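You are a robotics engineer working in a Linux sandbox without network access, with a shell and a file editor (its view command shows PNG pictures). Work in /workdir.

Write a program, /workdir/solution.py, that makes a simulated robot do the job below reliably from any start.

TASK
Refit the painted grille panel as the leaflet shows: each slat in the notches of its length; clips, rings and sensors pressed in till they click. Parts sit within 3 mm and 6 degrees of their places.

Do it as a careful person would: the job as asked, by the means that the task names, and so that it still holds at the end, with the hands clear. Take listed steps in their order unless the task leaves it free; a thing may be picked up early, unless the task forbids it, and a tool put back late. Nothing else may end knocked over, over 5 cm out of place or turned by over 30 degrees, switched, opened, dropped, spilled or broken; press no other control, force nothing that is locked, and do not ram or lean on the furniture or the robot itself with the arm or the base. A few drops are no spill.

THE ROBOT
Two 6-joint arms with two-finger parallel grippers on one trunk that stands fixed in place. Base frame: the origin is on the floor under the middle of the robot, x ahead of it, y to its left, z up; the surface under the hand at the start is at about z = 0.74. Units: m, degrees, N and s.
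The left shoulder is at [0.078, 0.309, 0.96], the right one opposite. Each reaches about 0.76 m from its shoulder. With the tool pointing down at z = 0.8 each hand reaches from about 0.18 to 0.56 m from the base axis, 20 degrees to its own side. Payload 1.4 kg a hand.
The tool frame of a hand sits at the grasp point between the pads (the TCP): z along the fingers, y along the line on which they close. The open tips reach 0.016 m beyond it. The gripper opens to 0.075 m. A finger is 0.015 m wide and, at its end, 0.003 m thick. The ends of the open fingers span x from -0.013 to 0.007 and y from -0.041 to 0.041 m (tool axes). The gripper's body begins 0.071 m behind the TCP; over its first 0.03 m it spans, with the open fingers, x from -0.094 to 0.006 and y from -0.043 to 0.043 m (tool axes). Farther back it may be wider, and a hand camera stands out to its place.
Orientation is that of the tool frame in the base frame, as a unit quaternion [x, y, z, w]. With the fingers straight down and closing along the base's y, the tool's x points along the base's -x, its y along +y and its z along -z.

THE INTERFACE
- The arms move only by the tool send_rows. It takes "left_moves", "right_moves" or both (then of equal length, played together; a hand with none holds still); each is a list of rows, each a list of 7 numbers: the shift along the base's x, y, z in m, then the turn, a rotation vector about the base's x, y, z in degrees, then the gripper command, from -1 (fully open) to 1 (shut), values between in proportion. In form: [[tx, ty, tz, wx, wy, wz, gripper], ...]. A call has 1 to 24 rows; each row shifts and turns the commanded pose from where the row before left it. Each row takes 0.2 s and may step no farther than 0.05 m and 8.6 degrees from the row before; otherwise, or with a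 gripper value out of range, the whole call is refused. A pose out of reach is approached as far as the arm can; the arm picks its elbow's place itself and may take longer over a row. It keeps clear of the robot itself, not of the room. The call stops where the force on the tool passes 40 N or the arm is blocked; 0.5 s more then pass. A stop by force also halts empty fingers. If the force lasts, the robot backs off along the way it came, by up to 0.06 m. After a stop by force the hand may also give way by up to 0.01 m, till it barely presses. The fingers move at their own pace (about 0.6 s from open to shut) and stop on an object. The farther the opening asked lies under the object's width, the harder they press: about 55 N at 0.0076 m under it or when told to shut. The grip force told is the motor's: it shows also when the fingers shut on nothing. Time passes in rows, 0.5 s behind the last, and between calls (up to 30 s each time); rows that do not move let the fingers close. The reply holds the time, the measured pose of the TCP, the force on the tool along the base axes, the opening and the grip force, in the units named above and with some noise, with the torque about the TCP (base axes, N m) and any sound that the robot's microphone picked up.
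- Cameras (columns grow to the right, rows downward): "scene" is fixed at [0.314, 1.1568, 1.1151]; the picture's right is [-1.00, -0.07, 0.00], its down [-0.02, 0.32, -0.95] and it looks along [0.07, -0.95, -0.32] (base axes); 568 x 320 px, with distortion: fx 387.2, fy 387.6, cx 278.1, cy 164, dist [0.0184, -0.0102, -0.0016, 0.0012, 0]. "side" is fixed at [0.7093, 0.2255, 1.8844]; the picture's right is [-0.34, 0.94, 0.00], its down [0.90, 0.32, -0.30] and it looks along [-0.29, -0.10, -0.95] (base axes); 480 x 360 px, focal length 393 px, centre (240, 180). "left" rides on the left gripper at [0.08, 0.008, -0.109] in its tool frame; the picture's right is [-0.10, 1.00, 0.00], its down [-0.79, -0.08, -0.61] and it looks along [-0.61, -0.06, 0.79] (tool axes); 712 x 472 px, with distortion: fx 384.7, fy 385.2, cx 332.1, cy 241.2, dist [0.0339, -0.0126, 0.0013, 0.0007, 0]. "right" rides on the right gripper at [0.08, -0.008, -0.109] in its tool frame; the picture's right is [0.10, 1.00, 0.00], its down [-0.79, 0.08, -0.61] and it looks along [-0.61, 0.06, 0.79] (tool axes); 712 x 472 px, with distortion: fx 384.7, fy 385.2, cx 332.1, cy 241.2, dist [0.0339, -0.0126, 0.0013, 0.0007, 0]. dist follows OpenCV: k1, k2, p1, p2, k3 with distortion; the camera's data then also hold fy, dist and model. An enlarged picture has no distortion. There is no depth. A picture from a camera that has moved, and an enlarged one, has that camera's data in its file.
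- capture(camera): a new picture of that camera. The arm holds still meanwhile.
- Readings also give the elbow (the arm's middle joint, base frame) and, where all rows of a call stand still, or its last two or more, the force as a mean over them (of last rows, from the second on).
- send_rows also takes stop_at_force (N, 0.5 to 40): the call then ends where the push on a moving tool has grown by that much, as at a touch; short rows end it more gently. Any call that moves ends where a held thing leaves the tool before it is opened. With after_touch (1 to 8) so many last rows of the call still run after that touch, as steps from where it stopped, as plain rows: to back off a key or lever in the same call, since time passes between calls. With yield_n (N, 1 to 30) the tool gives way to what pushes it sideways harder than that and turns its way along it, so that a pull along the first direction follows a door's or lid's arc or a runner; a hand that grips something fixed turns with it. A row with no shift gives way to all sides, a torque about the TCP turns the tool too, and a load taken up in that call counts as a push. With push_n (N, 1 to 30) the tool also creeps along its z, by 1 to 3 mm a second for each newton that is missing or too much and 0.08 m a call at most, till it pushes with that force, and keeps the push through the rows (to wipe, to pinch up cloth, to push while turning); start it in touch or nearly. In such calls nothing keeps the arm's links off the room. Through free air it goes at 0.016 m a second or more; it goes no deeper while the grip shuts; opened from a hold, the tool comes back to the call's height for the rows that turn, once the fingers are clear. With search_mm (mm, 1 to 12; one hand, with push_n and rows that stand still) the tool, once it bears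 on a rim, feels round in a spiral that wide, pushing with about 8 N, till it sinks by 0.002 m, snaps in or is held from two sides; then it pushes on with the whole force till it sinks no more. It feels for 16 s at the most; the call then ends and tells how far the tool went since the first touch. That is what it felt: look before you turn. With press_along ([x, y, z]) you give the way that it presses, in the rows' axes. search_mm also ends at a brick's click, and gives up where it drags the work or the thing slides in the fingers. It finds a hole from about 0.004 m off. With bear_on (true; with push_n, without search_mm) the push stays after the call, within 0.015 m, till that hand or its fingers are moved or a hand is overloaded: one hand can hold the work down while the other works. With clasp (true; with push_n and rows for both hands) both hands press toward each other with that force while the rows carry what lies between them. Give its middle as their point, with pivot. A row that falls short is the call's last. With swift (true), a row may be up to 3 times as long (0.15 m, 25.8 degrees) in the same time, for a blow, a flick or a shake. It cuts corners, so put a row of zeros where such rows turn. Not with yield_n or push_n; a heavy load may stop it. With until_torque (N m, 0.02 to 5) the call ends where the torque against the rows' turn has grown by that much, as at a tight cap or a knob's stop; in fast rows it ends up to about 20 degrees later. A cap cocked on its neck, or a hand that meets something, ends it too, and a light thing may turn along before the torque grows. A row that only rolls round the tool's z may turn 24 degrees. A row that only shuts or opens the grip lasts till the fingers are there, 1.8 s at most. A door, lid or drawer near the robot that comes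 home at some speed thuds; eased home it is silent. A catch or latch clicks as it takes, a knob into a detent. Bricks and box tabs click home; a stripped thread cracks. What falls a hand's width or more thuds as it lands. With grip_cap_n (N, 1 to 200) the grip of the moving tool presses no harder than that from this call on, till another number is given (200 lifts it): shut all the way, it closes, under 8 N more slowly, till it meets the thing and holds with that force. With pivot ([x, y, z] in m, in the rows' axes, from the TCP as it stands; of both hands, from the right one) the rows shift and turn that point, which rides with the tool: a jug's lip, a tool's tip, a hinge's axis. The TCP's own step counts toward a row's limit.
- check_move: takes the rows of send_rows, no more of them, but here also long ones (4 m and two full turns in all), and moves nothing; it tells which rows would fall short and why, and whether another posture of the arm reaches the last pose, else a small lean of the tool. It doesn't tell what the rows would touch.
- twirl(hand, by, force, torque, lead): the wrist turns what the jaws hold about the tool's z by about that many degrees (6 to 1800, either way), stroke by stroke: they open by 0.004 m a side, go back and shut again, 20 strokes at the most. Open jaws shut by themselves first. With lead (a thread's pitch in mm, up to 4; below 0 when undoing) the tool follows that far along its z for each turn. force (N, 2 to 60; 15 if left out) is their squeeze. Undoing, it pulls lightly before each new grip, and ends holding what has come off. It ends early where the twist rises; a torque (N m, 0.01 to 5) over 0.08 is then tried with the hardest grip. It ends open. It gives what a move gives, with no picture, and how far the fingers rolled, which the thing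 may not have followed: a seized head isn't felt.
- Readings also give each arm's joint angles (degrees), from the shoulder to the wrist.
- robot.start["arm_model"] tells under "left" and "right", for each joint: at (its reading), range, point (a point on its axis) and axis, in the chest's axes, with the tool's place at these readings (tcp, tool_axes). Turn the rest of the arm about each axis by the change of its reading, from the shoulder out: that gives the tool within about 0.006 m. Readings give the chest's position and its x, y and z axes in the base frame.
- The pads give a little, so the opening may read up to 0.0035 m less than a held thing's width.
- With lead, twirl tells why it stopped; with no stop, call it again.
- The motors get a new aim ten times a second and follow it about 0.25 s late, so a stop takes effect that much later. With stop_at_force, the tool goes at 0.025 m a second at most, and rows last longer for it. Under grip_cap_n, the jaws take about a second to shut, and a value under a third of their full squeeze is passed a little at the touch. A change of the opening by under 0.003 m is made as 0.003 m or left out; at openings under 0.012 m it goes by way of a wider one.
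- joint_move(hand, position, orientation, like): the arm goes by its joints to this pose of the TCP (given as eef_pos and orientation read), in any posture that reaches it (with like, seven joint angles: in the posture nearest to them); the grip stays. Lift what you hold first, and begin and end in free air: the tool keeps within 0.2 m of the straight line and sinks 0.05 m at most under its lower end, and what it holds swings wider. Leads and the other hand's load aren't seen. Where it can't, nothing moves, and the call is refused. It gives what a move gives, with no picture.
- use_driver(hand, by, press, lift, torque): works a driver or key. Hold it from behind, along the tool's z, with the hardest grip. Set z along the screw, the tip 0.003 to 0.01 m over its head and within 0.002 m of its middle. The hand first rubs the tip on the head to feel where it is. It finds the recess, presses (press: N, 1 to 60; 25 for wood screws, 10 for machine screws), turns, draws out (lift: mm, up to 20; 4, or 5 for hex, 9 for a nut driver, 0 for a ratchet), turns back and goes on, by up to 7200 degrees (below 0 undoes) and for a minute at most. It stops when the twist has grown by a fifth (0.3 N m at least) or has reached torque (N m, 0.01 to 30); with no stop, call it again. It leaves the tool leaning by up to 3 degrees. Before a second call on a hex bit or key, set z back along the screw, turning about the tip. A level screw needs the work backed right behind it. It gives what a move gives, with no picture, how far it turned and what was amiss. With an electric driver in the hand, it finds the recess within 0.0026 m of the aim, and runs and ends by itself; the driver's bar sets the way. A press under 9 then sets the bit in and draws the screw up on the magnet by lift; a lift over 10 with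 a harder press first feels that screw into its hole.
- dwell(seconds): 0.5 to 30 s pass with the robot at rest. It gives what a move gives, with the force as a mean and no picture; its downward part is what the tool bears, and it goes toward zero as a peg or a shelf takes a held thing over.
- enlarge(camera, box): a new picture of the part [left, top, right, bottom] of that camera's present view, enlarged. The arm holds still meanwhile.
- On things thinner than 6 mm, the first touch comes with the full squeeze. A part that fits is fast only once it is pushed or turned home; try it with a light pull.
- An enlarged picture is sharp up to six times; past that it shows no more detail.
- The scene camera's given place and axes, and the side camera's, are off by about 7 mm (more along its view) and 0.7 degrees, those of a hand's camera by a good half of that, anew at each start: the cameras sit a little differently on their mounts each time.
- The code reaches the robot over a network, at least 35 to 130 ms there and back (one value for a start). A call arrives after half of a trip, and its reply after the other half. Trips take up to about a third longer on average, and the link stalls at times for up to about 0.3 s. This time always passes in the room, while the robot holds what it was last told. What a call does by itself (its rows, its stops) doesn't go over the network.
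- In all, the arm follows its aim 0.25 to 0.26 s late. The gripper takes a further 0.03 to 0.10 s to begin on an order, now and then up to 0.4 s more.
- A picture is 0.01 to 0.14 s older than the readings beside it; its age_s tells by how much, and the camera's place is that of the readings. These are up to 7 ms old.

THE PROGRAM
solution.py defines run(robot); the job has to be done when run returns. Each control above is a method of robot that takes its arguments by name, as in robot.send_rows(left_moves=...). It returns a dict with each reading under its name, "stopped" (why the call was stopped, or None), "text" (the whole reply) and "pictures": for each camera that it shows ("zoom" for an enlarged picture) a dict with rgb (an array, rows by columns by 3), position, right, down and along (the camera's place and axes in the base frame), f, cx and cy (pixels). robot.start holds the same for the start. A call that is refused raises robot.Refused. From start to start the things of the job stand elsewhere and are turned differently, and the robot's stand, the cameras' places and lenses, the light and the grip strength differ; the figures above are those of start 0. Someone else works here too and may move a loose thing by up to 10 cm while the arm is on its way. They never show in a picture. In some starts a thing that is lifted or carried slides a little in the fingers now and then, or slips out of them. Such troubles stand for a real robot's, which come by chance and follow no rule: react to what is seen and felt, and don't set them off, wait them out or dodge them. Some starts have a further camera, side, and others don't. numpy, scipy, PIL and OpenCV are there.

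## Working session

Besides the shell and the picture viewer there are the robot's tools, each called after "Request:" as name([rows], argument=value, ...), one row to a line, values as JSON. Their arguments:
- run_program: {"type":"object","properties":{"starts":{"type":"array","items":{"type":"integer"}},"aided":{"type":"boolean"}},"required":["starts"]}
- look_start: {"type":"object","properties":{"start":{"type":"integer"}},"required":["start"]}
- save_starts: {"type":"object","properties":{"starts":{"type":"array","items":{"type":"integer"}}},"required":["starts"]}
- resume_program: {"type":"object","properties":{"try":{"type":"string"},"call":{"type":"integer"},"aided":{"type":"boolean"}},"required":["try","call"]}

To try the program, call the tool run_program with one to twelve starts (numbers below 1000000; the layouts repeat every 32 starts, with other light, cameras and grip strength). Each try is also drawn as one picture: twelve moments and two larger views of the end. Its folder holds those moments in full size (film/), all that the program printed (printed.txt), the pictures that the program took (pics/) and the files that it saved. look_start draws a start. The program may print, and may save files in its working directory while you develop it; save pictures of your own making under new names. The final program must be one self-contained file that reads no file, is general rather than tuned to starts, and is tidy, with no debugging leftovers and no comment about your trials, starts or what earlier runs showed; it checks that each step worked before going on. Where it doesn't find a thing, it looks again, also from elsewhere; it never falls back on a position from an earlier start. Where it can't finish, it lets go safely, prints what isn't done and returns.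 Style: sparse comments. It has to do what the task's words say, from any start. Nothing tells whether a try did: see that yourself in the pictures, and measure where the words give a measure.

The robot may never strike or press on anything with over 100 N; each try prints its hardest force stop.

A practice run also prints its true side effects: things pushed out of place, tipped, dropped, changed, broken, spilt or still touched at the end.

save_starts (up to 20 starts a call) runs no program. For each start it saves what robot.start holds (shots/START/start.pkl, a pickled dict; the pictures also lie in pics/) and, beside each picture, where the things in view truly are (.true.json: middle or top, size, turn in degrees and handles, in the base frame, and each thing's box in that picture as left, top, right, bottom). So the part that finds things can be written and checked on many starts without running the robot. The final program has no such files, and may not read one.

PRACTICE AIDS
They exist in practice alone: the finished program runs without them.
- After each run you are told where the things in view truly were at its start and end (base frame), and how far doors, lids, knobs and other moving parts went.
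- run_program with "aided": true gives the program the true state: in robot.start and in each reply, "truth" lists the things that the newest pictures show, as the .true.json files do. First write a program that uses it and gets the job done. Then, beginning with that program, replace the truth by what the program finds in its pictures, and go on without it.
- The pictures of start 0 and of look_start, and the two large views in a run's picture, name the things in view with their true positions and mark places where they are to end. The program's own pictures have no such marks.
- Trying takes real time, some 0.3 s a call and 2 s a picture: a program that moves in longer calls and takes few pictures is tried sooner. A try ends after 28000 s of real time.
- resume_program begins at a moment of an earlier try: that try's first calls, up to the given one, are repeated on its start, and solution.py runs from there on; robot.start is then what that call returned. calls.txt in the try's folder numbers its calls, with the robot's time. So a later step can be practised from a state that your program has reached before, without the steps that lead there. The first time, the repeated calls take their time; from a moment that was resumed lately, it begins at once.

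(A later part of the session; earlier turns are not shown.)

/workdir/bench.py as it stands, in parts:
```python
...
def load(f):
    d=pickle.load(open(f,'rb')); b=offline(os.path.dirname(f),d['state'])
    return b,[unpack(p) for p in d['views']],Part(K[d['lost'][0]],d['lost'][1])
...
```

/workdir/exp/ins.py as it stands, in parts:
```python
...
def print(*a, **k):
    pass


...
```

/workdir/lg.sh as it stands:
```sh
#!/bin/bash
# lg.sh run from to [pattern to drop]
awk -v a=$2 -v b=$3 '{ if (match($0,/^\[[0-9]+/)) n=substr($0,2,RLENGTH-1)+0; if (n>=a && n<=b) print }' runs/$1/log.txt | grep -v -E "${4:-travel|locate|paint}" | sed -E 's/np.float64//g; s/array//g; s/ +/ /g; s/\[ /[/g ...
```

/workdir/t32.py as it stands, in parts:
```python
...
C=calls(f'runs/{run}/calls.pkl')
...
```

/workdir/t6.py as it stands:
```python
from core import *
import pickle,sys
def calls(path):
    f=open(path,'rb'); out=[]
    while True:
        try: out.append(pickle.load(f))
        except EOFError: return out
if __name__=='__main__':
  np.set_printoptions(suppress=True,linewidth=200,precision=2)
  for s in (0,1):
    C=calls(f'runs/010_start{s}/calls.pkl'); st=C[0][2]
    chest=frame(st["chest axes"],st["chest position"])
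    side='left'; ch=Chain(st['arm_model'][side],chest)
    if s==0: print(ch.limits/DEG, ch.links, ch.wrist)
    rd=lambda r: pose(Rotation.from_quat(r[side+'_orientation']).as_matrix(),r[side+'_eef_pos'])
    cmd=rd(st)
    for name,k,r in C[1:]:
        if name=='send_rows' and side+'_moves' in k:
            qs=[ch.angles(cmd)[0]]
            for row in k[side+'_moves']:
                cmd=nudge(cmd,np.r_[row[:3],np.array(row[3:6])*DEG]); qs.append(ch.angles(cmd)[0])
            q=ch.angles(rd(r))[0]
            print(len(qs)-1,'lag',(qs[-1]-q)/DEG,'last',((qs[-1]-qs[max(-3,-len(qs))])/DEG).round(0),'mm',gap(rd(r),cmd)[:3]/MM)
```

View /workdir/runs/018_start42/film.png

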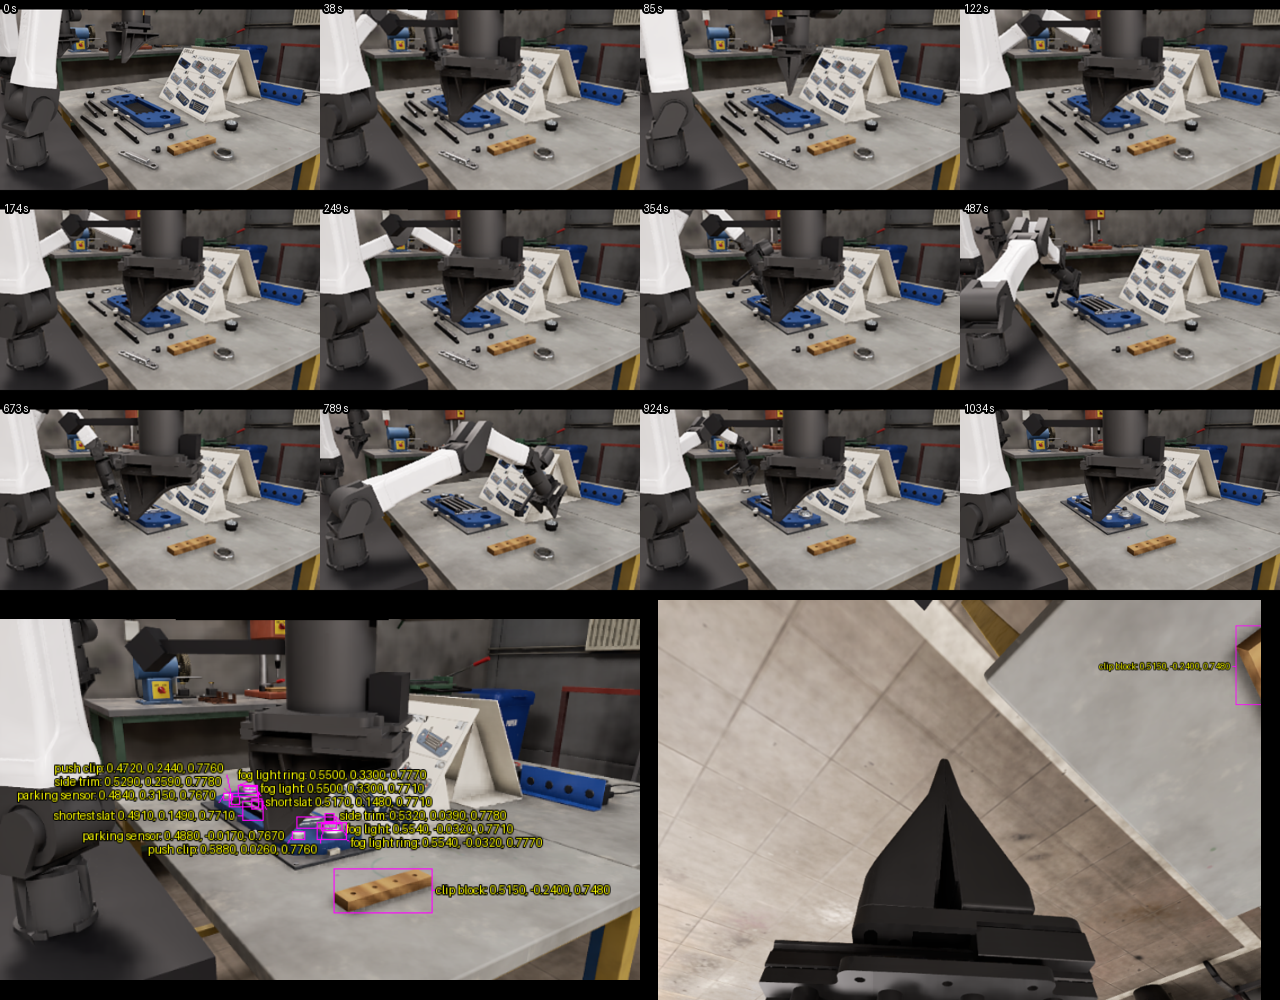

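```bash
cd /workdir && grep -A1 -E "pushed" runs/018_start42/log.txt | grep -v '^--' | cut -c1-150; echo; W=190 ./lg.sh 018_start42 470 530 'travel|locate|paint|wider|stock'
```

```text
[263 513s]   pushed [-0.2 -0.4 -2.3  0.1 -0.5 -0.1] True [ 3.5 -0.6 20.9]
[263 513s]     truth-est [-7.5 12.4  4.4] z 0.776 tilt 1 est 0.5 yaw 
[306 584s]   pushed [ 1.2  0.6 -4.5 -0.3 -0.5  0.2] True [-0.8  3.5 13.2]
[306 584s]     truth-est [-9.1 20.9  6.2] z 0.776 tilt 0 est 0.5 yaw 
[352 668s]   pushed [-2.1 -1.1 -3.2 -1.1  1.  -0.1] True [ 2.3  2.1 18.1]
[352 668s]     truth-est [ 2.6 15.5  5.6] z 0.776 tilt 0 est 0.6 yaw 
[396 730s]   pushed [-0.2 -0.1 -3.3  0.2 -0.   0. ] True [-2.9  1.4 15.4]
[396 730s]     truth-est [ 4.8 21.5  7.1] z 0.776 tilt 0 est 0.6 yaw 
[483 859s]   pushed [ 0.2 -0.5 -4.5 -0.9 -0.8  0. ] False [-2.6  3.4 11.8]
[483 859s]     truth-est [ 5.4 15.9  8.3] z 0.778 tilt 1 est 0.6 yaw 
[491 867s]   pushed [-0.8 -1.5 -3.9 -1.2 -0.4  0.2] False [-0.8  4.2 12.4]
[491 867s]     truth-est [ 4.7 14.9  8.4] z 0.778 tilt 0 est 0.6 yaw 
[499 875s]   pushed [-0.1 -0.1 -4.5 -0.6 -0.7  0.1] False [-1.4  4.  11.2]
[499 875s]     truth-est [ 4.1 14.1  8.4] z 0.778 tilt 0 est 0.6 yaw 
[513 902s]   pushed [ 1.  -0.  -4.4 -0.5 -0.7  0. ] False [-1.   3.1 12.9]
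[513 902s]     truth-est [ 3.  12.4  8.4] z 0.778 tilt 1 est 0.6 yaw 
[520 913s]   pushed [-0.4  0.3 -5.1  0.2  0.  -0.1] True [-4.3 -1.9 14.8]
[520 913s]     truth-est [ 1.8 12.1  7.3] z 0.777 tilt 0 est 0.6 yaw 
[544 952s]   pushed [-0.8 -0.9 -3.5 -1.1  0.  -0.1] True [-4.7  0.7 16.9]
[544 952s]     truth-est [-11.   12.2   7.3] z 0.777 tilt 0 est 0.6 yaw 
[568 986s]   pushed [-0.9 -0.1 -2.7  0.  -0.2 -0.1] True [ 3.4  0.  21.7]
[568 986s]     truth-est [-10.5   9.7   6.5] z 0.767 tilt 1 est 0.6 yaw 
[598 1026s]   pushed [-2.  -0.6 -2.6 -1.2  0.8  0.1] True [ 0.7  4.3 17.9]
[598 1026s]     truth-est [ 1.6 10.6  6.5] z 0.767 tilt 0 est 0.6 yaw 

[472 845s] dip 0 [0.0 0.] [0.3 -0.2 12.7 0.0 -0.1 0.2]
[473 847s] sink 5.0 [0.4 -0.0 6.0 -0.0 -0.1 0.3] [4.3 3.5 -0.5]
[474 849s] sink 0.5 [0.2 0.5 2.9 -0.0 -0.1 0.3] [0.5 0.1 0.7]
[475 850s] HEIGHT fog light ring 2.9
[475 850s] truth-est [4.6 16.6 6.9] z 0.78 tilt 1 est 0.6 yaw 
[477 852s] push right 1.4 (-15, 0, 140)
[479 854s] SITS fog light ring [(0.74, 158, (1.5)), (0.76, 158, (1.5))] 1.0 [True]
[479 854s] truth-est [4.4 15.9 8.3] z 0.778 tilt 0 est 0.6 yaw 
[483 859s] pushed [0.2 -0.5 -4.5 -0.9 -0.8 0.] False [-2.6 3.4 11.8]
[483 859s] truth-est [5.4 15.9 8.3] z 0.778 tilt 1 est 0.6 yaw 
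[485 861s] push right 1.5 (-15, 0, 140)
[487 862s] SITS fog light ring [(0.72, 151, (1.8)), (0.72, 151, (1.8))] 1.0 [True]
[487 862s] truth-est [3.7 14.9 8.4] z 0.778 tilt 0 est 0.6 yaw 
[491 867s] pushed [-0.8 -1.5 -3.9 -1.2 -0.4 0.2] False [-0.8 4.2 12.4]
[491 867s] truth-est [4.7 14.9 8.4] z 0.778 tilt 0 est 0.6 yaw 
[493 869s] push right 1.7 (-15, 0, 140)
[495 870s] SITS fog light ring [(0.76, 151, (1.7)), (0.76, 151, (1.8))] 1.0 [True]
[495 870s] truth-est [3.1 14.1 8.4] z 0.778 tilt 0 est 0.6 yaw 
[499 875s] pushed [-0.1 -0.1 -4.5 -0.6 -0.7 0.1] False [-1.4 4.0 11.2]
[499 875s] truth-est [4.1 14.1 8.4] z 0.778 tilt 0 est 0.6 yaw 
[501 877s] TROUBLE a fog light ring doesn't click
[501 877s] truth-est [3.1 14.1 8.4] z 0.778 tilt 0 est 0.6 yaw 
[507 887s] found [('fog light', True, 0.79, (0.74, 1.0, 400, 0.84, 305, 0.82), [23.0, -181.0, 9.0], 1)]
[507 887s] push right 2.0 (-10, 0, 150)
[509 898s] SITS fog light ring [(0.77, 149, (1.9)), (0.78, 150, (1.7))] 1.0 [True]
[509 898s] truth-est [2.0 12.4 8.4] z 0.778 tilt 0 est 0.6 yaw 
[513 902s] pushed [1.0 -0.0 -4.4 -0.5 -0.7 0.] False [-1.0 3.1 12.9]
[513 902s] truth-est [3.0 12.4 8.4] z 0.778 tilt 1 est 0.6 yaw 
[515 905s] push right 2.0 (20, 0, 30)
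[517 909s] SITS fog light ring [(0.84, 134, (1.7)), (0.84, 134, (1.8))] 1.0 [True]
[517 909s] truth-est [1.8 12.1 8.3] z 0.778 tilt 0 est 0.6 yaw 
[520 913s] heard snap
[520 913s] pushed [-0.4 0.3 -5.1 0.2 0.0 -0.1] True [-4.3 -1.9 14.8]
[520 913s] truth-est [1.8 12.1 7.3] z 0.777 tilt 0 est 0.6 yaw 
[522 915s] costs [[0.7]] 0 0 0
[522 915s] take left fog light ring cost 0.7 tilt (22, 0, 28) miss [354.3 86.7 -187.0 7.9 -10.9 -28.4]
[525 924s] spot fog light ring 0.72 (0.72, 1.0, 155) moved [2.0 -3.9 1.9] False
[525 924s] take left fog light ring cost 0.7 tilt (22, 0, 27) miss [4.1 -3.8 0.1 0.0 -0.1 -0.9]
[527 926s] at part [-0.4 -0.1 -0.7 0.1 0.1 0.1]
[528 928s] gripped 56.2
[530 929s] hold 0.82 145 [-1.1 0.1 0.9 -0.1 -0.2 0.1] width 56.2 False
[530 929s] truth-est [-19.3 15.4 5.8] z 0.768 tilt 0 est 0.6 yaw 
[530 929s] put 0.2 (21, 0, 0)
[530 929s] present miss [6.5 -246.9 24.7 -0.4 0.6 -27.1]
```

```bash
cd /workdir && W=190 ./lg.sh 018_start71 62 150 'paint|wider|stock'
```

```text
[62 106s] locate left doubt 2.8 score 0.97 199 off [-0.37 1.24 -1.14 -0.02 0.09 0.18]
[62 106s] hold 0.88 52 [-0.3 0.3 0.2 0.1 -0.1 -0.2] width 9.6 True
[62 106s] truth-est [10.4 -11.7 0.3] z 0.775 tilt 0 est 1.3 yaw -2.3
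[62 106s] put 1.2 (12, 0, -90)
[62 106s] present miss [165.5 -145.7 18.6 -4.1 -0.9 1.6]
[63 110s] travel left [43.0 43.0 36.] miss [-2.2 -0.5 -2.] [-0.3 0.0 -0.2] None
[64 110s] locate left doubt 2.8 score 0.97 150 off [-5.97 -4.2 -1.31 0.36 0.23 -0.56]
[64 110s] hold 0.7 17 [0.0 -0.0 -0.0 -0.0 -0.0 0.1] width 9.6 True
[64 110s] truth-est [4.9 -16.3 0.7] z 0.797 tilt 3 est 3.9 yaw -1.6
[64 110s] present miss [5.8 2.8 -0.1 -0.6 -0.1 0.3]
[66 111s] locate left doubt 2.8 score 0.97 149 off [-1.4 -0.98 -0.24 -0.01 0.04 -0.12]
[66 111s] hold 0.7 17 [-0.0 -0.0 -0.0 -0.0 -0.0 0.] width 9.6 True
[66 111s] truth-est [5.5 -16.0 0.7] z 0.797 tilt 4 est 4.7 yaw -1.6
[66 111s] present miss [1.8 1.2 0.6 0.2 0.1 0.2]
[71 120s] ENTERED longest slat [10.6 -1.6 1.] [-1.8 -13.0 1.7 -3.0 0.4 -0.5] [-3.4 -4.4 1.2]
[71 120s] truth-est [10.3 -15.7 3.3] z 0.789 tilt 8 est 7.6 yaw -1.4
[72 121s] put 1.2 (12, 0, -90)
[72 121s] present miss [6.1 -10.8 7.4 3.0 -0.3 0.5]
[74 122s] locate left doubt 2.7 score 0.97 155 off [0.03 0.46 -0.5 -0.08 0.04 0.]
[74 122s] hold 0.7 17 [0.0 0.0 0.0 0.0 -0.0 0.1] width 9.6 True
[74 122s] truth-est [5.9 -13.1 1.3] z 0.798 tilt 2 est 1.7 yaw -1.9
[74 122s] present miss [-0.4 -12.4 -2.9 -2.8 0.5 -0.1]
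[76 123s] locate left doubt 2.7 score 0.97 148 off [-1.4 -0.03 -0.26 0.12 0.11 -0.02]
[76 123s] hold 0.7 17 [-0.0 -0.0 -0.0 -0.0 -0.0 0.] width 9.6 True
[76 123s] truth-est [4.8 -12.0 0.6] z 0.796 tilt 4 est 4.0 yaw -1.9
[76 123s] present miss [1.1 -1.9 1.2 -0.5 -0.3 -0.1]
[81 132s] ENTERED longest slat [10.1 -1.1 1.8] [-1.5 -12.5 2.6 -3.1 0.3 -0.5] [-3.6 -3.5 1.6]
[81 132s] truth-est [11.0 -14.0 4.] z 0.791 tilt 8 est 7.6 yaw -1.3
[82 132s] put 1.3 (12, 0, -90)
[82 132s] present miss [4.5 -13.3 6.5 2.5 0.0 0.4]
[84 133s] locate left doubt 2.7 score 0.97 150 off [0.96 0.14 -0.0 -0.36 0.03 -0.04]
[84 133s] hold 0.7 17 [0.0 0.0 0.0 0.0 0.0 0.] width 9.6 True
[84 133s] truth-est [5.0 -10.9 0.5] z 0.797 tilt 2 est 2.6 yaw -1.9
[84 133s] present miss [-0.5 -9.5 -1.2 -1.8 0.3 -0.2]
[86 134s] locate left doubt 2.6 score 0.96 147 off [-0.93 -0.11 -0.15 0.33 -0.01 0.02]
[86 134s] hold 0.7 17 [-0.0 0.0 -0.0 -0.0 0.0 0.] width 9.6 True
[86 134s] truth-est [4.1 -10.3 0.7] z 0.797 tilt 4 est 3.9 yaw -1.5
[86 134s] present miss [-0.2 -2.0 0.7 -0.5 0.1 0.2]
[89 142s] ENTERED longest slat [9.8 1.5 1.1] [-0.2 -12.2 1.8 -3.1 0.3 0.2] [-3.3 -3.1 0.4]
[89 142s] truth-est [8.5 -12.6 3.4] z 0.79 tilt 8 est 7.5 yaw -1.9
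[92 144s] put 1.3 (12, 0, -90)
[92 144s] present miss [3.0 -11.6 5.9 2.9 -0.6 0.]
[94 145s] locate left doubt 2.6 score 0.96 146 off [0.66 -1.38 0.95 -0.03 -0.19 -0.14]
[94 145s] hold 0.68 16 [-0.0 -0.0 -0.0 -0.0 0.0 -0.] width 9.6 True
[94 145s] truth-est [3.7 -10.0 -0.] z 0.8 tilt 4 est 4.8 yaw -1.3
[94 145s] present miss [-1.4 2.6 -2.0 0.3 0.8 0.3]
[99 154s] ENTERED longest slat [12.3 -3.1 2.8] [-1.2 -14.5 3.9 -3.5 -0.0 -0.2] [-4.3 -3.5 0.8]
[99 154s] truth-est [10.6 -8.5 2.6] z 0.792 tilt 8 est 8.0 yaw -1.5
[102 157s] put 1.4 (12, 0, -90)
[102 157s] present miss [8.5 -9.5 6.0 3.7 -0.2 0.]
[104 158s] locate left doubt 2.6 score 0.96 149 off [-0.98 -1.21 -1.54 0.0 0.13 -0.14]
[104 158s] hold 0.68 16 [-0.0 -0.0 -0.0 -0.0 -0.0 0.] width 9.6 True
[104 158s] truth-est [3.4 -9.4 0.] z 0.799 tilt 5 est 5.0 yaw -1.2
[104 158s] present miss [0.3 2.6 -0.6 0.5 0.1 0.5]
[109 166s] ENTERED longest slat [11.6 0.4 3.9] [0.2 -13.7 5.1 -3.6 -0.1 -0.1] [-4.0 -4.6 0.7]
[109 166s] truth-est [9.9 -8.9 4.2] z 0.795 tilt 8 est 8.1 yaw -1.5
[112 169s] TROUBLE a longest slat won't go in
[113 173s] travel left [-121.0 189.0 24.] miss [-4.5 -2.7 -3.6] [0.6 0.1 -1.] None
[117 178s] TROUBLE a longest slat was put back
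[117 178s] truth-est [7.2 -3.3 -1.6] z 0.751 tilt 0 est 1.3 yaw -1.7
[118 181s] travel left [-118.0 132.0 166.] miss [-0.6 2.0 0.2] [-0.0 -0.1 0.] None
[119 181s] locate left doubt 2.7 score 0.96 402 off [3.5 -1.18 -1.44 -0.02 0.01 0.11]
[121 188s] travel left [-127.0 123.0 166.] miss [2.5 -3.2 -1.4] [-0.3 0.0 0.6] None
[122 188s] locate left doubt 2.8 score 0.97 260 off [-1.17 -3.96 0.98 0.03 -0.19 -0.15]
[123 191s] travel left [-162.0 139.0 162.] miss [-0.3 -1.9 0.5] [0.3 -0.7 -0.7] None
[124 191s] locate left doubt 2.6 score 0.98 358 off [0.22 0.46 -0.62 -0.08 -0.17 0.24]
[124 191s] found [('longest s', False, 0.78, (0.78, 1.0, 101), [-124.0, 130.0, -19.0], 0), ('long slat', False, 0.76, (0.78, 1.0, 80), [-184.0, 153.0, -19.0], 0)]
[125 205s] travel left [-251.0 -135.0 115.] miss [-0.1 -0.7 -1.2] [0.1 -0.6 0.6] None
[126 205s] locate left doubt 2.9 score 0.0 0 off [0.0 0.0 0.0 0.0 0.0 0.]
[126 205s] identify [('long slat', (0.62), (1.0)), ('shortest slat', (0.08), (1.0)), ('longest slat', (0.06), (1.0)), ('short slat', (0.05), (1.0))]
[126 205s] costs [[0.6]] 0 0 0
[126 205s] take left long slat cost 0.6 tilt (-6, -1, -96) miss [31.3 69.7 -92.5 -10.4 9.8 68.5]
[127 209s] travel left [-221.0 -64.0 24.] miss [-1.3 0.1 -1.3] [-0.6 0.0 0.5] None
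[128 209s] locate left doubt 2.7 score 0.96 47 off [4.44 0.68 1.31 0.42 -0.18 0.07]
[128 209s] spot long slat 0.65 (0.65, 1.0, 74) moved [5.6 -0.7 -0.] True
[128 209s] take left long slat cost 0.6 tilt (-6, -1, -95) miss [-0.4 -1.8 -2.2 -1.1 0.7 1.1]
[130 211s] at part [-0.0 0.7 0.4 0.0 -0.1 -0.2]
[131 212s] gripped 9.6
[133 213s] locate left doubt 2.7 score 0.98 33 off [0.69 1.23 -0.34 0.03 0.05 0.3]
[133 213s] hold 0.84 46 [0.8 0.2 0.0 0.3 0.0 -0.] width 9.6 True
[133 213s] truth-est [1.9 -4.7 -0.8] z 0.773 tilt 1 est 1.8 yaw -2.0
[133 213s] put 0.0 (-6, 0, -90)
[133 213s] present miss [233.2 109.5 20.0 -4.2 -1.3 4.7]
[134 218s] travel left [17.0 45.0 35.] miss [4.6 1.1 -3.5] [0.2 0.1 0.3] None
[135 218s] locate left doubt 2.5 score 0.96 144 off [0.81 -1.16 0.89 -0.07 -0.08 -0.34]
[135 218s] hold 0.75 17 [-0.4 -0.0 -0.0 -0.0 0.0 0.2] width 9.6 True
[135 218s] truth-est [5.1 -10.2 1.2] z 0.803 tilt 4 est 4.7 yaw -1.9
[135 218s] present miss [4.8 3.0 -4.4 0.3 0.3 0.8]
[137 219s] locate left doubt 2.5 score 0.96 144 off [-1.95 -1.56 0.32 -0.06 -0.17 -0.21]
[137 219s] hold 0.77 19 [-0.0 -0.0 0.0 0.0 -0.0 0.] width 9.6 True
[137 219s] truth-est [4.6 -10.0 -0.] z 0.797 tilt 4 est 4.8 yaw -1.2
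[137 219s] present miss [0.6 2.2 0.5 0.3 0.1 0.5]
[140 227s] ENTERED long slat [12.3 -1.4 -2.7] [-1.3 -14.6 -2.1 -3.4 -0.2 0.3] [-4.0 -5.6 3.1]
[140 227s] truth-est [9.8 -10.2 2.1] z 0.785 tilt 8 est 7.9 yaw -1.0
[143 230s] put 0.0 (-6, 0, -90)
[143 230s] present miss [6.5 -8.5 3.9 3.4 0.2 -0.3]
[145 230s] locate left doubt 2.5 score 0.97 146 off [0.12 1.34 -0.84 0.02 0.26 0.05]
[145 230s] hold 0.78 19 [0.0 -0.0 0.0 0.0 0.0 -0.] width 9.6 True
[145 230s] truth-est [4.8 -10.0 0.9] z 0.798 tilt 4 est 4.9 yaw -1.9
[145 230s] present miss [-0.5 0.0 0.7 0.4 0.1 -0.1]
[150 239s] ENTERED long slat [10.8 -1.9 -0.3] [-1.6 -13.2 0.1 -3.3 0.0 0.5] [-4.0 -4.8 1.4]
[150 239s] truth-est [9.9 -11.5 2.8] z 0.788 tilt 8 est 7.8 yaw -1.2
```

```bash
cd /workdir && for s in 13 14 15 42 44 71; do echo == $s; grep -E "ENTERED|HEIGHT [a-z]+ (slat|trim)|\] put " runs/018_start$s/log.txt | awk '/ put /{p=$0; sub(/.*put [0-9.inf]+ /,"",p); next} /ENTERED/{printf "\n%s %s", $0, p; next} {sub(/.*HEIGHT [a-z]+ [a-z]+ /,""); printf " | %s", $0}' | sed -E 's/ +/ /g; s/\[ /[/g; s/ \]/]/g; s/ENTERED //; s/ slat//' | cut -c1-200; echo; done
```

```text
== 13

[71 127s] longest [-1.9 -0. 2.8] [-0.4 -2. 0.9 -0.1 -0.2 -0.3] [-0.8 0.5 0.8] (0, 0, -90) | -0.8 [0.3 3.1 -1. 0.2 -0.2 0.4] [-0.8 0.2 3.6]
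[97 176s] short [-2.1 0.2 2.] [-0.1 -1.5 0.8 -0.8 -0.3 -0.1] [-1.8 -1. 0.8] (0, 1, -90) | -1.1 [0.5 3.2 -0.7 -0.5 -0.2 0.7] [-2.9 -2.9 5.9]
[123 224s] shortest [0.3 1.4 1.5] [1.3 -3.7 0.6 -1.2 -0.3 0.1] [-1.1 -0.9 0.3] (0, 0, -90) | -1.2 [1.7 0.6 -1. -0.3 -0.2 0.4] [-0.1 -6.3 7.4]
[152 283s] long [-0.9 -2. 2.2] [2.3 2.7 1. 0.9 0.1 -0.3] [-2.6 -2.3 0.7] (12, 0, 90) | -2.2 [3.2 -2.2 -1.8 0.5 0.2 0.1] [2.9 3.9 1.3]
[195 376s] side trim [2.3 0.2 1.7] [-1.7 0.2 0.2 -0.2 0. -0.4] [-3.5 0.4 5.3] (30, 0, 14) | -0.5 [2.5 0.6 -0.1 -0.2 -0.7 0.1] [-0.3 -0.8 10.4]
[222 432s] side trim [2.3 -0.2 2.2] [-1.9 -0.4 0.7 0.2 -0.2 0.1] [0.6 -1.4 1.4] (30, 0, -14) | 0.1 [2.4 -1.4 0.3 0. -0.5 0.1] [1.4 -0.4 2.5]

== 14

[69 119s] shortest [-1.6 -0. 2.7] [-0.2 -2.2 1.1 -0.5 -0.3 -0.] [-1.9 0.1 -0.1] (0, 0, -90) | -0.7 [0.8 2.9 -0.7 0. -0.3 1.1] [1.3 -2.9 3.4]
[100 176s] short [-2.7 -0. 2.8] [-0.3 -1.1 1.2 -0.5 -0.4 -0.1] [-3.2 -0.1 0.3] (0, 0, -90) | -1.0 [0.5 3.7 -0.9 -0.2 -0.5 0.3] [-4. -1.1 4.8]
[132 237s] longest [-1.1 -1.4 3.7] [-1.1 -2.5 2.4 -0.8 0. 0.4] [-4.1 -0.3 0.2] (6, 0, -90) | -1.4 [-0.7 1.5 -0.4 -0.9 -0.7 0.4] [-6. 0.3 1.3]
[161 288s] long [0.2 0. 1.2] [-0.1 -3.6 0.3 -1.2 -0.2 -0.] [-3.3 -0.4 0.1] (0, 1, -91) | -0.9 [0.8 0.8 -0.4 -0.5 -0. 0.8] [1.6 -2.9 6.5]
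[191 341s] side trim [3.1 -1.2 1.3] [-0.6 -1. -0.2 0. 0.1 -0.3] [-3.3 0.6 3.7] (30, 0, 14) | -1.1 [4. 0.3 -0.8 -0.1 -0.7 0.4] [-1.2 -0.8 9.5]
[223 398s] side trim [3.6 0.4 1.3] [-0.1 0. -0.4 -0. 0.5 -0.1] [-1.8 1.1 2.6] (30, 0, -14) | -0.8 [2.7 -1.1 -0.8 -0.1 0.1 0.3] [1.5 -1.3 6.5]

== 15

[70 126s] short [-0.9 0.2 2.2] [0. -2.6 1.1 -1. -0.2 -0.1] [-2.5 -0.3 0.1] (0, 0, -90) | -0.4 [1.7 1.8 0.2 -0.7 -0.4 0.5] [0.8 -1. 5.9]
[98 181s] longest [-0. -1.6 2.2] [-1.3 -3.5 1.1 -0.9 0.2 0.2] [-3.5 -4.2 3.2] (0, 0, -90) | -3.0 [0.4 0.5 -2.5 -0.4 -0.5 0.9] [2.5 -2.7 3.2]
[128 233s] long [-1.2 1. 1.8] [0.9 -2.5 0.6 -0.8 -0.2 0.1] [-2.6 0.1 -0.3] (0, 1, -90) | -0.3 [1.4 2.3 -0.1 -0.2 -0.2 0.7] [0.1 -4.5 6.9]
[152 279s] shortest [-0.4 -0.1 -0.2] [-0.1 -3.1 -1.4 -0.9 -0.2 0.2] [-3.6 -0.4 -0.3] (0, 0, -91) | -1.4 [1. 1.5 -1.5 0.2 -0.5 0.6] [0.4 -5.2 7.7]
[177 324s] side trim [0.9 0. -0.1] [-2.7 -0.2 -1.9 -0.1 0.7 0.1] [-3. -1. 1.4] (30, 0, 14) | 1.1 [-0.9 0.8 0.8 0.2 0.6 0.6] [-5.5 -0.4 15.5]
[205 380s] side trim [1.7 -0.3 2.7] [-2.2 -0.1 0.9 0.2 0.3 0.2] [-2.9 -2.7 0.] (37, 0, -14) | -0.9 [0.3 0.4 -0.9 0.3 0.2 0.4] [1.8 3.3 2.]

== 42

[68 129s] short [-2.2 -0.4 1.7] [-0.1 -1.7 -0. -0.4 0.2 0.2] [-3.2 0.3 1.5] (0, 0, -91) | 0.2 [0.9 4. 0.6 -0.4 -0.8 1.] [4. -3.1 5.3]
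[93 180s] long [-1. -0.3 2.4] [-0.6 -2.7 0.9 -0.6 -0. -0.3] [-2.8 -1.6 -0.2] (6, 0, -90) | -0.9 [-0.3 1.6 -0.7 -0.2 -0.4 0.1] [-2.5 -1.2 2.]
[121 233s] longest [-2.9 1.5 2.8] [-1.4 1.1 0.8 0. 0.4 0.1] [-5.6 0.5 -0.2] (-24, -2, 89) | -0.4 [-1.2 -4.5 -1. -0.6 -0. 0.3] [-4.2 3.3 3.7]
[145 284s] shortest [-1.8 0.1 1.6] [0.3 -1.9 0.2 -0.6 -0.4 0.3] [-2.1 -0.2 0.5] (0, 0, -90) | -0.3 [1.4 3.3 -0.3 0. -0.8 0.9] [1.7 -4. 5.8]
[170 336s] side trim [3.7 -0.6 2.3] [-0.2 -0.1 0.8 -0.1 0.1 0.2] [-1.3 0.3 -0.1] (30, 0, 14) | -0.1 [2.3 0.3 -0. 0.1 -0.1 0.3] [0.3 -0.8 2.1]
[195 393s] side trim [1.4 0.2 2.4] [-2.3 0.3 0.8 0.2 0.5 0.2] [-5.5 2.4 6.5] (49, -2, -12) | 0.6 [1.5 0.5 0.5 -0.1 0.1 0.5] [-3.6 0.8 5.3]

== 44

[69 130s] longest [-2. 1.5 1.9] [-1.3 1.8 0.2 0.4 0.4 0.1] [-2.8 1.5 1.6] (0, 0, 89) | -0.2 [-1.1 -3. 0.3 0.4 0.3 -0.] [1.8 5.1 8.]
[100 186s] shortest [-2.4 0.5 2.6] [-0.2 1.5 1. 0.4 -0. -0.3] [-1.4 2.6 0.4] (0, 0, 89) | -0.4 [-1. -3.5 -0. 0.6 0.4 0.4] [-1.6 5. 6.7]
[123 230s] short [-1.4 0.3 1.5] [-0.4 2.3 0.1 0.6 -0.1 0.] [-1.3 1.9 0.8] (0, 0, 90) | -0.5 [-0.3 -2.1 -0. 0.6 0.5 0.4] [-1.8 5. 7.3]
[151 286s] long [-1.3 0.4 2.7] [-0.7 2.5 1.1 0.4 -0.1 0.2] [-2.4 2. 1.] (0, 0, 89) | -0.0 [-0.7 -2.8 0.4 0.5 0.2 0.1] [0.8 5.1 5.7]
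[179 338s] side trim [2.5 0.4 2.5] [-1.6 0.4 1. 0. -0. -0.4] [-2.5 0.6 0.3] (30, 0, 14) | 0.2 [2. 1. 0.3 0.1 -0.1 -0.] [-0.8 0.8 6.7]
[204 389s] side trim [3.7 0.7 1.7] [-0.3 0.2 0.2 0.3 -0. 0.2] [-2.1 0.6 -0.4] (30, 0, -14) | -0.5 [4.4 -0.8 -0.5 0.1 -0.2 0.3] [0.7 -0.9 1.9]

== 71

[71 120s] longest [10.6 -1.6 1.] [-1.8 -13. 1.7 -3. 0.4 -0.5] [-3.4 -4.4 1.2] (12, 0, -90)
[81 132s] longest [10.1 -1.1 1.8] [-1.5 -12.5 2.6 -3.1 0.3 -0.5] [-3.6 -3.5 1.6] (12, 0, -90)
[89 142s] longest [9.8 1.5 1.1] [-0.2 -12.2 1.8 -3.1 0.3 0.2] [-3.3 -3.1 0.4] (12, 0, -90)
[99 154s] longest [12.3 -3.1 2.8] [-1.2 -14.5 3.9 -3.5 -0. -0.2] [-4.3 -3.5 0.8] (12, 0, -90)
[109 166s] longest [11.6 0.4 3.9] [0.2 -13.7 5.1 -3.6 -0.1 -0.1] [-4. -4.6 0.7] (12, 0, -90)
[140 227s] long [12.3 -1.4 -2.7] [-1.3 -14.6 -2.1 -3.4 -0.2 0.3] [-4. -5.6 3.1] (-6, 0, -90)
[150 239s] long [10.8 -1.9 -0.3] [-1.6 -13.2 0.1 -3.3 0. 0.5] [-4. -4.8 1.4] (-6, 0, -90)
[159 251s] long [10.5 2.3 0.7] [0.3 -13. 0.9 -3. -0.2 0.1] [-5.1 -4.3 0.3] (-6, 0, -90)
[167 262s] long [0.2 -4. 3.3] [-1.8 -3.8 1.9 -0.8 0.1 0.1] [-4.1 -0.4 0.2] (-6, 0, -90) | -2.1 [-4. 0.5 -1.5 -0.5 0.1 0.3] [-4.4 -0.4 -0.7]
[194 314s] shortest [0.3 1. 1.5] [1.1 -3.7 0.6 -1.1 -0.1 0.2] [-2.6 -2.8 0.9] (0, 0, -90) | -1.0 [1.1 1. -1.1 0.2 -0.2 0.3] [0.5 -4.5 5.6]
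[221 366s] longest [0.9 -2.5 3.7] [-2.3 -4.3 2.8 -1.2 0.1 0.2] [-4.4 -1.5 -0.2] (19, 0, -90) | -0.9 [-2.9 -1.6 0.3 -1.2 -0.4 0.2] [-5.9 -0.2 0.]
[248 421s] short [-2.2 1.5 2.5] [1. -1.5 1.2 -0.8 -0.6 -0.3] [-3.2 -1.1 0.5] (0, 0, -91) | -0.6 [2.4 3.4 -0.8 0.3 -0.7 0.5] [1.4 -4.4 7.]
[276 476s] side trim [3.7 0.5 2.] [-0.7 1. 0.6 0.1 -0.2 0.4] [-2.2 0.5 1.] (31, 0, 14) | -0.9 [2.3 -0.1 -0.8 0.1 -0.2 0.5] [1.4 0. 3.8]
[303 535s] side trim [0.5 -0.6 2.9] [-3.5 -0.2 1.3 -0.1 0.2 0.1] [-3. -2. 2.9] (30, 0, -14) | 1.1 [-1. 1.1 1.1 -0.1 0. 0.1] [1.1 1.2 7.]
```

```bash
cd /workdir && cat t32.py; python3 - <<'EOF'
import pickle
f=open('runs/018_start42/calls.pkl','rb'); C=[]
while True:
    try: C.append(pickle.load(f))
    except EOFError: break
for n in (482,483,484,519,520,521):
    print(n,C[n][0],{k:(v if 'moves' not in k else len(v)) for k,v in C[n][1].items()}); print(C[n][2]['text'][:900]) if n in (483,520) else print(C[n][2]['right_eef_pos'],C[n][2]['right_contact_force'],C[n][2]['time'])
EOF
```

```text
# raw calls: sum of rows, reading, force, nearest thing of a name
from t6 import *
np.set_printoptions(suppress=True,linewidth=220,precision=1)
run,name,lo,hi=sys.argv[1],sys.argv[2],int(sys.argv[3]),int(sys.argv[4])
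C=calls(f'runs/{run}/calls.pkl')
for n in range(lo,hi+1):
    nm,k,r=C[n]
    if nm!='send_rows': print(n,nm); continue
    side=[x for x in k if x.endswith('_moves')][0][:-6]; rows=np.array(k[side+'_moves'])
    t=r.get('truth'); t=t['things'] if isinstance(t,dict) else t
    tcp=np.array(r[side+'_eef_pos']); t=[x for x in t if x['name']==name]
    t=min(t,key=lambda x:norm(np.array(x['centre'])-tcp)) if t else None
    print(n,side[0],len(rows),rows[:,:3].sum(0)/MM,'read',tcp/MM,'F',r[side+'_contact_force'],'w',round(r[side+'_gripper_width']/MM,1),(t['centre'],t['tilt'],t['yaw']) if t else '',r['stopped'] or '',r.get('heard',''))
482 send_rows {'right_moves': 1}
[0.5646, -0.0194, 0.8297] [4.8, 4.1, 0.2] 857.5
483 send_rows {'right_moves': 4, 'push_n': 27, 'press_along': [0, 0, -1]}
time: 858.9
left_eef_pos: [0.1908, 0.4838, 0.9805]
left_orientation: [-0.46, 0.887, 0.023, 0.04]
left_contact_force: [1.1, 0.2, -0.3]
left_mean force: [-0.02, 0.25, 0.28]
left_torque: [-0.03, -0.01, -0.01]
left_gripper_width: 0.0
left_grip_force: 40.0
left_joint angles: [-54.4, -5.5, 0.0, 109.0, 71.2, 90.3, 0.4]
left_elbow: [0.0569, 0.2959, 1.2227]
right_eef_pos: [0.5647, -0.0193, 0.8172]
right_orientation: [0.918, -0.354, 0.18, 0.004]
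right_contact_force: [-2.6, 3.4, 11.8]
right_mean force: [-0.85, 1.99, 6.14]
right_torque: [-0.07, 0.26, 0.0]
right_gripper_width: 0.0446
right_grip_force: 0.6
right_joint angles: [38.3, 71.1, 0.0, 35.9, 62.4, 108.0, -101.2]
right_elbow: [0.272, -0.1331, 1.0451]
right joints allow a turn about the tool's z of: [10.0, -10.0]
chest position: [-0.0004, 0.0001, 0.96]
chest axes: [[1.0, 0.0, 0.0003], [0.0, 1.0, -0.0001], [-0.0003, 0.0001, 1.0]]
484 send_rows {'right_moves': 3}
[0.5654, -0.0196, 0.832] [-0.1, 0.3, -0.4] 860.2
519 send_rows {'right_moves': 1}
[0.561, -0.0175, 0.8259] [0.4, -0.6, 0.6] 911.2
520 send_rows {'right_moves': 4, 'push_n': 30, 'press_along': [0, 0, -1]}
time: 912.7
left_eef_pos: [0.1906, 0.4834, 0.9806]
left_orientation: [-0.46, 0.887, 0.023, 0.04]
left_contact_force: [0.0, 0.1, 0.3]
left_mean force: [0.11, 0.25, 0.06]
left_torque: [0.01, -0.01, 0.03]
left_gripper_width: 0.0
left_grip_force: 39.5
left_joint angles: [-54.4, -5.5, 0.0, 109.0, 71.2, 90.3, 0.4]
left_elbow: [0.0569, 0.2959, 1.2227]
right_eef_pos: [0.5599, -0.0174, 0.8125]
right_orientation: [-0.239, 0.944, 0.054, 0.223]
right_contact_force: [-4.3, -1.9, 14.8]
right_mean force: [-1.07, -0.24, 9.5]
right_torque: [-0.11, 0.15, -0.06]
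right_gripper_width: 0.0454
right_grip_force: 0.1
right_joint angles: [29.6, 63.5, 0.0, 47.2, 42.8, 90.8, 1.0]
right_elbow: [0.283, -0.173, 1.078]
right joints allow a turn about the tool's z of: [120.0, -120.0]
chest position: [-0.0004, 0.0, 0.96]
chest axes: [[1.0, 0.0, 0.0004], [0.0, 1.0, 0.0], [-0.0004, 0.0, 1.0]]
heard: snap
521 send_rows {'right_moves': 3}
[0.5618, -0.0175, 0.8275] [-2.2, -0.2, -1.1] 913.9
```

```bash
cd /workdir && W=170 ./lg.sh 018_start71 308 425 'paint|wider|stock|locate'
```

```text
[310 556s] travel right [1.0 -159.0 121.] miss [-1.9 1.3 -2.2] [0.3 0.3 -0.7] None
[312 561s] travel right [-27.0 -161.0 116.] miss [-2.9 0.0 -2.] [0.0 -0.4 0.2] None
[313 561s] SITS side trim [(0.85, 249, (1.1)), (0.85, 249, (1.1))] 1.0 [True, True]
[313 561s] truth-est [4.9 -10.2 1.7] z 0.778 tilt 0 est 0.4 yaw -0.7
[313 561s] costs [[inf, inf, inf, inf], [inf, inf, inf, inf], [inf, inf, inf, inf], [inf, inf, 5.9, 8.1]] 3 2 1
[313 561s] take right push clip cost 5.9 tilt (47, 0, 46) miss [62.9 -98.4 -95.8 20.9 -18.5 -6.]
[314 564s] travel right [37.0 -260.0 22.] miss [0.2 1.3 -2.4] [0.1 0.3 -0.3] None
[315 564s] spot push clip 0.78 (0.78, 1.0, 48) moved [-2.6 -0.7 -0.4] True
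[315 564s] take right push clip cost 5.8 tilt (44, 0, 45) miss [-0.0 2.8 -4.1 -2.0 2.2 -0.9]
[320 569s] at part [-0.2 -1.1 -1.7 -0.4 -0.3 -0.2]
[321 570s] gripped 18.0
[323 571s] SLID? 0.14 14 0.88 19
[323 571s] hold 0.88 19 [4.9 -0.1 -3.8 -0.1 8.8 -0.1] width 18.0 True
[323 571s] truth-est [5.3 -7.7 2.2] z 0.765 tilt 94 est 82.0 yaw 
[323 571s] put 12.5 (-33, 0, 160)
[323 571s] present miss [-94.7 166.8 33.0 -86.4 -18.7 94.4]
[325 580s] travel right [-62.0 -94.0 38.] miss [-1.0 -1.2 -0.7] [-0.3 -0.3 -0.5] None
[326 580s] hold 0.99 24 [0.4 -0.0 -0.5 0.0 0.2 0.] width 18.0 True
[326 580s] truth-est [3.4 -8.9 -2.9] z 0.791 tilt 17 est 6.4 yaw 
[326 580s] present miss [-0.6 -1.7 -0.7 0.1 -0.1 0.1]
[330 583s] dip 0 [-0.5 0.] [1.6 -0.3 16.5 -0.2 -0.6 -0.1]
[331 585s] sink 7.5 [1.9 -1.3 9.9 -0.5 -0.9 -0.4] [0.6 -0.2 3.5]
[332 588s] sink 4.0 [1.9 -1.4 9.4 -0.7 -1.1 -0.5] [-0.8 -0.7 6.5]
[333 588s] HEIGHT push clip 9.4
[333 588s] truth-est [3.3 -8.2 -2.1] z 0.782 tilt 15 est 5.2 yaw 
[338 592s] dip 1 [-1.0 0.5] [-0.1 -0.2 15.7 -0.1 -0.1 0.]
[339 594s] sink 7.5 [0.0 -0.3 10.5 -0.1 -0.2 -0.1] [-0.1 -3.2 2.]
[340 595s] HEIGHT push clip 10.5
[340 595s] truth-est [3.8 -9.5 -2.7] z 0.782 tilt 16 est 6.1 yaw 
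[343 598s] dip 2 [-0.5 1.] [-0.1 0.1 14.4 0.1 0.3 0.2]
[344 600s] sink 7.5 [-0.7 -0.4 14.9 -0.3 0.1 0.3] [3.8 0.1 1.1]
[345 600s] HEIGHT push clip 14.9
[345 600s] truth-est [3.2 -9.1 -4.] z 0.788 tilt 16 est 6.6 yaw 
[346 601s] put 12.5 (-33, 0, 160)
[346 601s] present miss [3.6 -1.6 0.8 0.3 -0.8 -0.6]
[348 602s] hold 0.99 24 [0.2 -0.0 -0.2 0.0 0.3 0.] width 18.0 True
[348 602s] truth-est [1.8 -7.1 -3.3] z 0.789 tilt 17 est 6.7 yaw 
[348 602s] present miss [1.6 -1.1 0.9 0.2 -0.4 -1.]
[352 605s] dip 3 [-1.0 -1.] [1.6 -0.5 17.1 -0.4 -0.6 -0.4]
[353 608s] sink 7.5 [3.0 -1.1 15.5 -1.0 -1.7 -0.4] [-4.3 0.3 11.5]
[354 608s] HEIGHT push clip 15.5
[354 608s] truth-est [-0.5 -5.0 -2.4] z 0.788 tilt 15 est 4.9 yaw 
[359 612s] dip 4 [-1.5 -1.] [1.3 0.5 16.0 0.0 -0.3 0.1]
[360 614s] sink 7.5 [2.0 -0.4 14.6 -0.5 -1.2 -0.2] [-1.7 -0.3 14.]
[361 615s] HEIGHT push clip 14.6
[361 615s] truth-est [1.9 -5.4 -2.] z 0.788 tilt 15 est 5.2 yaw 
[366 619s] dip 5 [-2.5 -0.5] [0.5 0.4 15.4 -0.4 -0.2 -0.1]
[367 621s] sink 7.5 [0.8 -0.4 13.9 -0.7 -1.5 -0.2] [-1.3 -2.3 15.5]
[368 622s] HEIGHT push clip 13.9
[368 622s] truth-est [2.6 -5.8 -1.3] z 0.788 tilt 15 est 5.0 yaw 
[369 623s] put 12.5 (-33, 0, 160)
[369 623s] present miss [1.8 0.8 3.8 0.4 1.1 0.3]
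[371 624s] hold 0.99 24 [0.2 0.0 -0.3 0.0 0.3 0.] width 18.0 True
[371 624s] truth-est [1.4 -6.9 -3.7] z 0.788 tilt 17 est 7.0 yaw 
[371 624s] present miss [-0.1 -0.2 1.4 -0.2 -0.5 0.2]
[375 627s] dip 6 [0.5 2.] [0.9 -1.8 17.3 -0.6 -0.9 -0.3]
[376 630s] sink 7.5 [1.9 -3.3 15.8 -1.3 -1.5 -0.4] [-4.8 -3.6 21.5]
[377 630s] HEIGHT push clip 15.8
[377 630s] truth-est [-1.7 -6.4 -3.] z 0.788 tilt 15 est 5.0 yaw 
[382 634s] dip 7 [0.0 2.5] [1.1 -1.3 16.2 -0.8 -0.1 -0.3]
[383 636s] sink 7.5 [0.8 -2.3 14.8 -1.5 -1.1 -0.5] [-5.5 -6.1 25.9]
[384 637s] HEIGHT push clip 14.8
[384 637s] truth-est [0.1 -7.0 -2.2] z 0.788 tilt 15 est 4.9 yaw 
[389 641s] dip 8 [-1.5 2.5] [1.0 -0.9 15.7 -0.0 -1.1 -0.2]
[390 644s] sink 7.5 [1.1 -1.5 14.4 -0.9 -1.8 -0.4] [-1.8 -6.0 26.4]
[391 644s] HEIGHT push clip 14.4
[391 644s] truth-est [1.2 -7.6 -1.4] z 0.788 tilt 15 est 4.2 yaw 
[392 645s] put 12.5 (-32, 0, 160)
[392 645s] present miss [0.1 -1.3 3.7 0.6 1.9 0.3]
[394 646s] hold 0.91 24 [0.2 -0.0 -0.3 -0.0 -0.0 -0.] width 18.0 True
[394 646s] truth-est [1.4 -6.5 -3.9] z 0.788 tilt 18 est 6.9 yaw 
[394 646s] present miss [-0.1 -0.0 1.1 -0.5 -0.3 0.1]
[398 649s] dip 9 [-2.5 2.] [2.1 -1.5 17.2 -0.5 -0.8 -0.3]
[399 651s] sink 7.5 [1.6 -3.1 13.1 -1.2 -1.4 -0.5] [0.0 -8.1 27.8]
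[400 652s] HEIGHT push clip 13.1
[400 652s] truth-est [1.4 -5.8 -2.3] z 0.788 tilt 15 est 4.5 yaw 
[405 656s] dip 10 [-2.5 2.] [1.6 -1.3 15.7 -0.7 -0.2 -0.2]
[406 658s] sink 7.5 [0.5 -2.8 10.6 -1.3 -0.3 -0.4] [1.9 -11.3 30.]
[407 659s] HEIGHT push clip 10.6
[407 659s] truth-est [3.2 -5.7 2.3] z 0.788 tilt 16 est 5.7 yaw 
[411 662s] dip 11 [-1.5 -2.5] [0.3 0.6 14.5 0.1 -0.1 0.3]
[412 664s] sink 7.5 [-1.3 -0.3 9.5 -0.4 0.3 0.3] [1.0 -10.2 30.5]
[413 666s] sink 4.0 [-0.7 -0.8 8.5 -0.6 0.1 0.2] [0.0 -9.4 33.7]
[414 667s] HEIGHT push clip 8.5
[414 667s] truth-est [3.8 -3.1 4.9] z 0.788 tilt 17 est 6.2 yaw 
[415 668s] TROUBLE a push clip won't go in
[417 676s] stopped stopped in row 9 (right hand): the force on the tool passed its limit at 56 N (the readings are from after the stop); the commanded pose is now the mea
[417 676s] travel right [35.0 -259.0 17.] miss [34.5 -40.4 -17.6] [-15.6 28.2 0.8] stopped in row 9 (right hand): the force on the tool passed its limit at 56 N (the read
[417 676s] SHORT stopped in row 9 (right hand): the force on the tool passed its limit at 56 N (the readings are from after the stop); the commanded pose is now the measu
[419 680s] travel right [35.0 -259.0 17.] miss [1.2 0.2 -0.9] [0.1 -0.1 -0.1] None
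[423 685s] TROUBLE a push clip was put back
[423 685s] truth-est [2.6 -3.4 2.7] z 0.75 tilt 96 est 82.4 yaw 
[424 690s] travel right [22.0 -209.0 82.] miss [-0.0 -2.0 0.2] [-0.5 0.1 0.3] None
```

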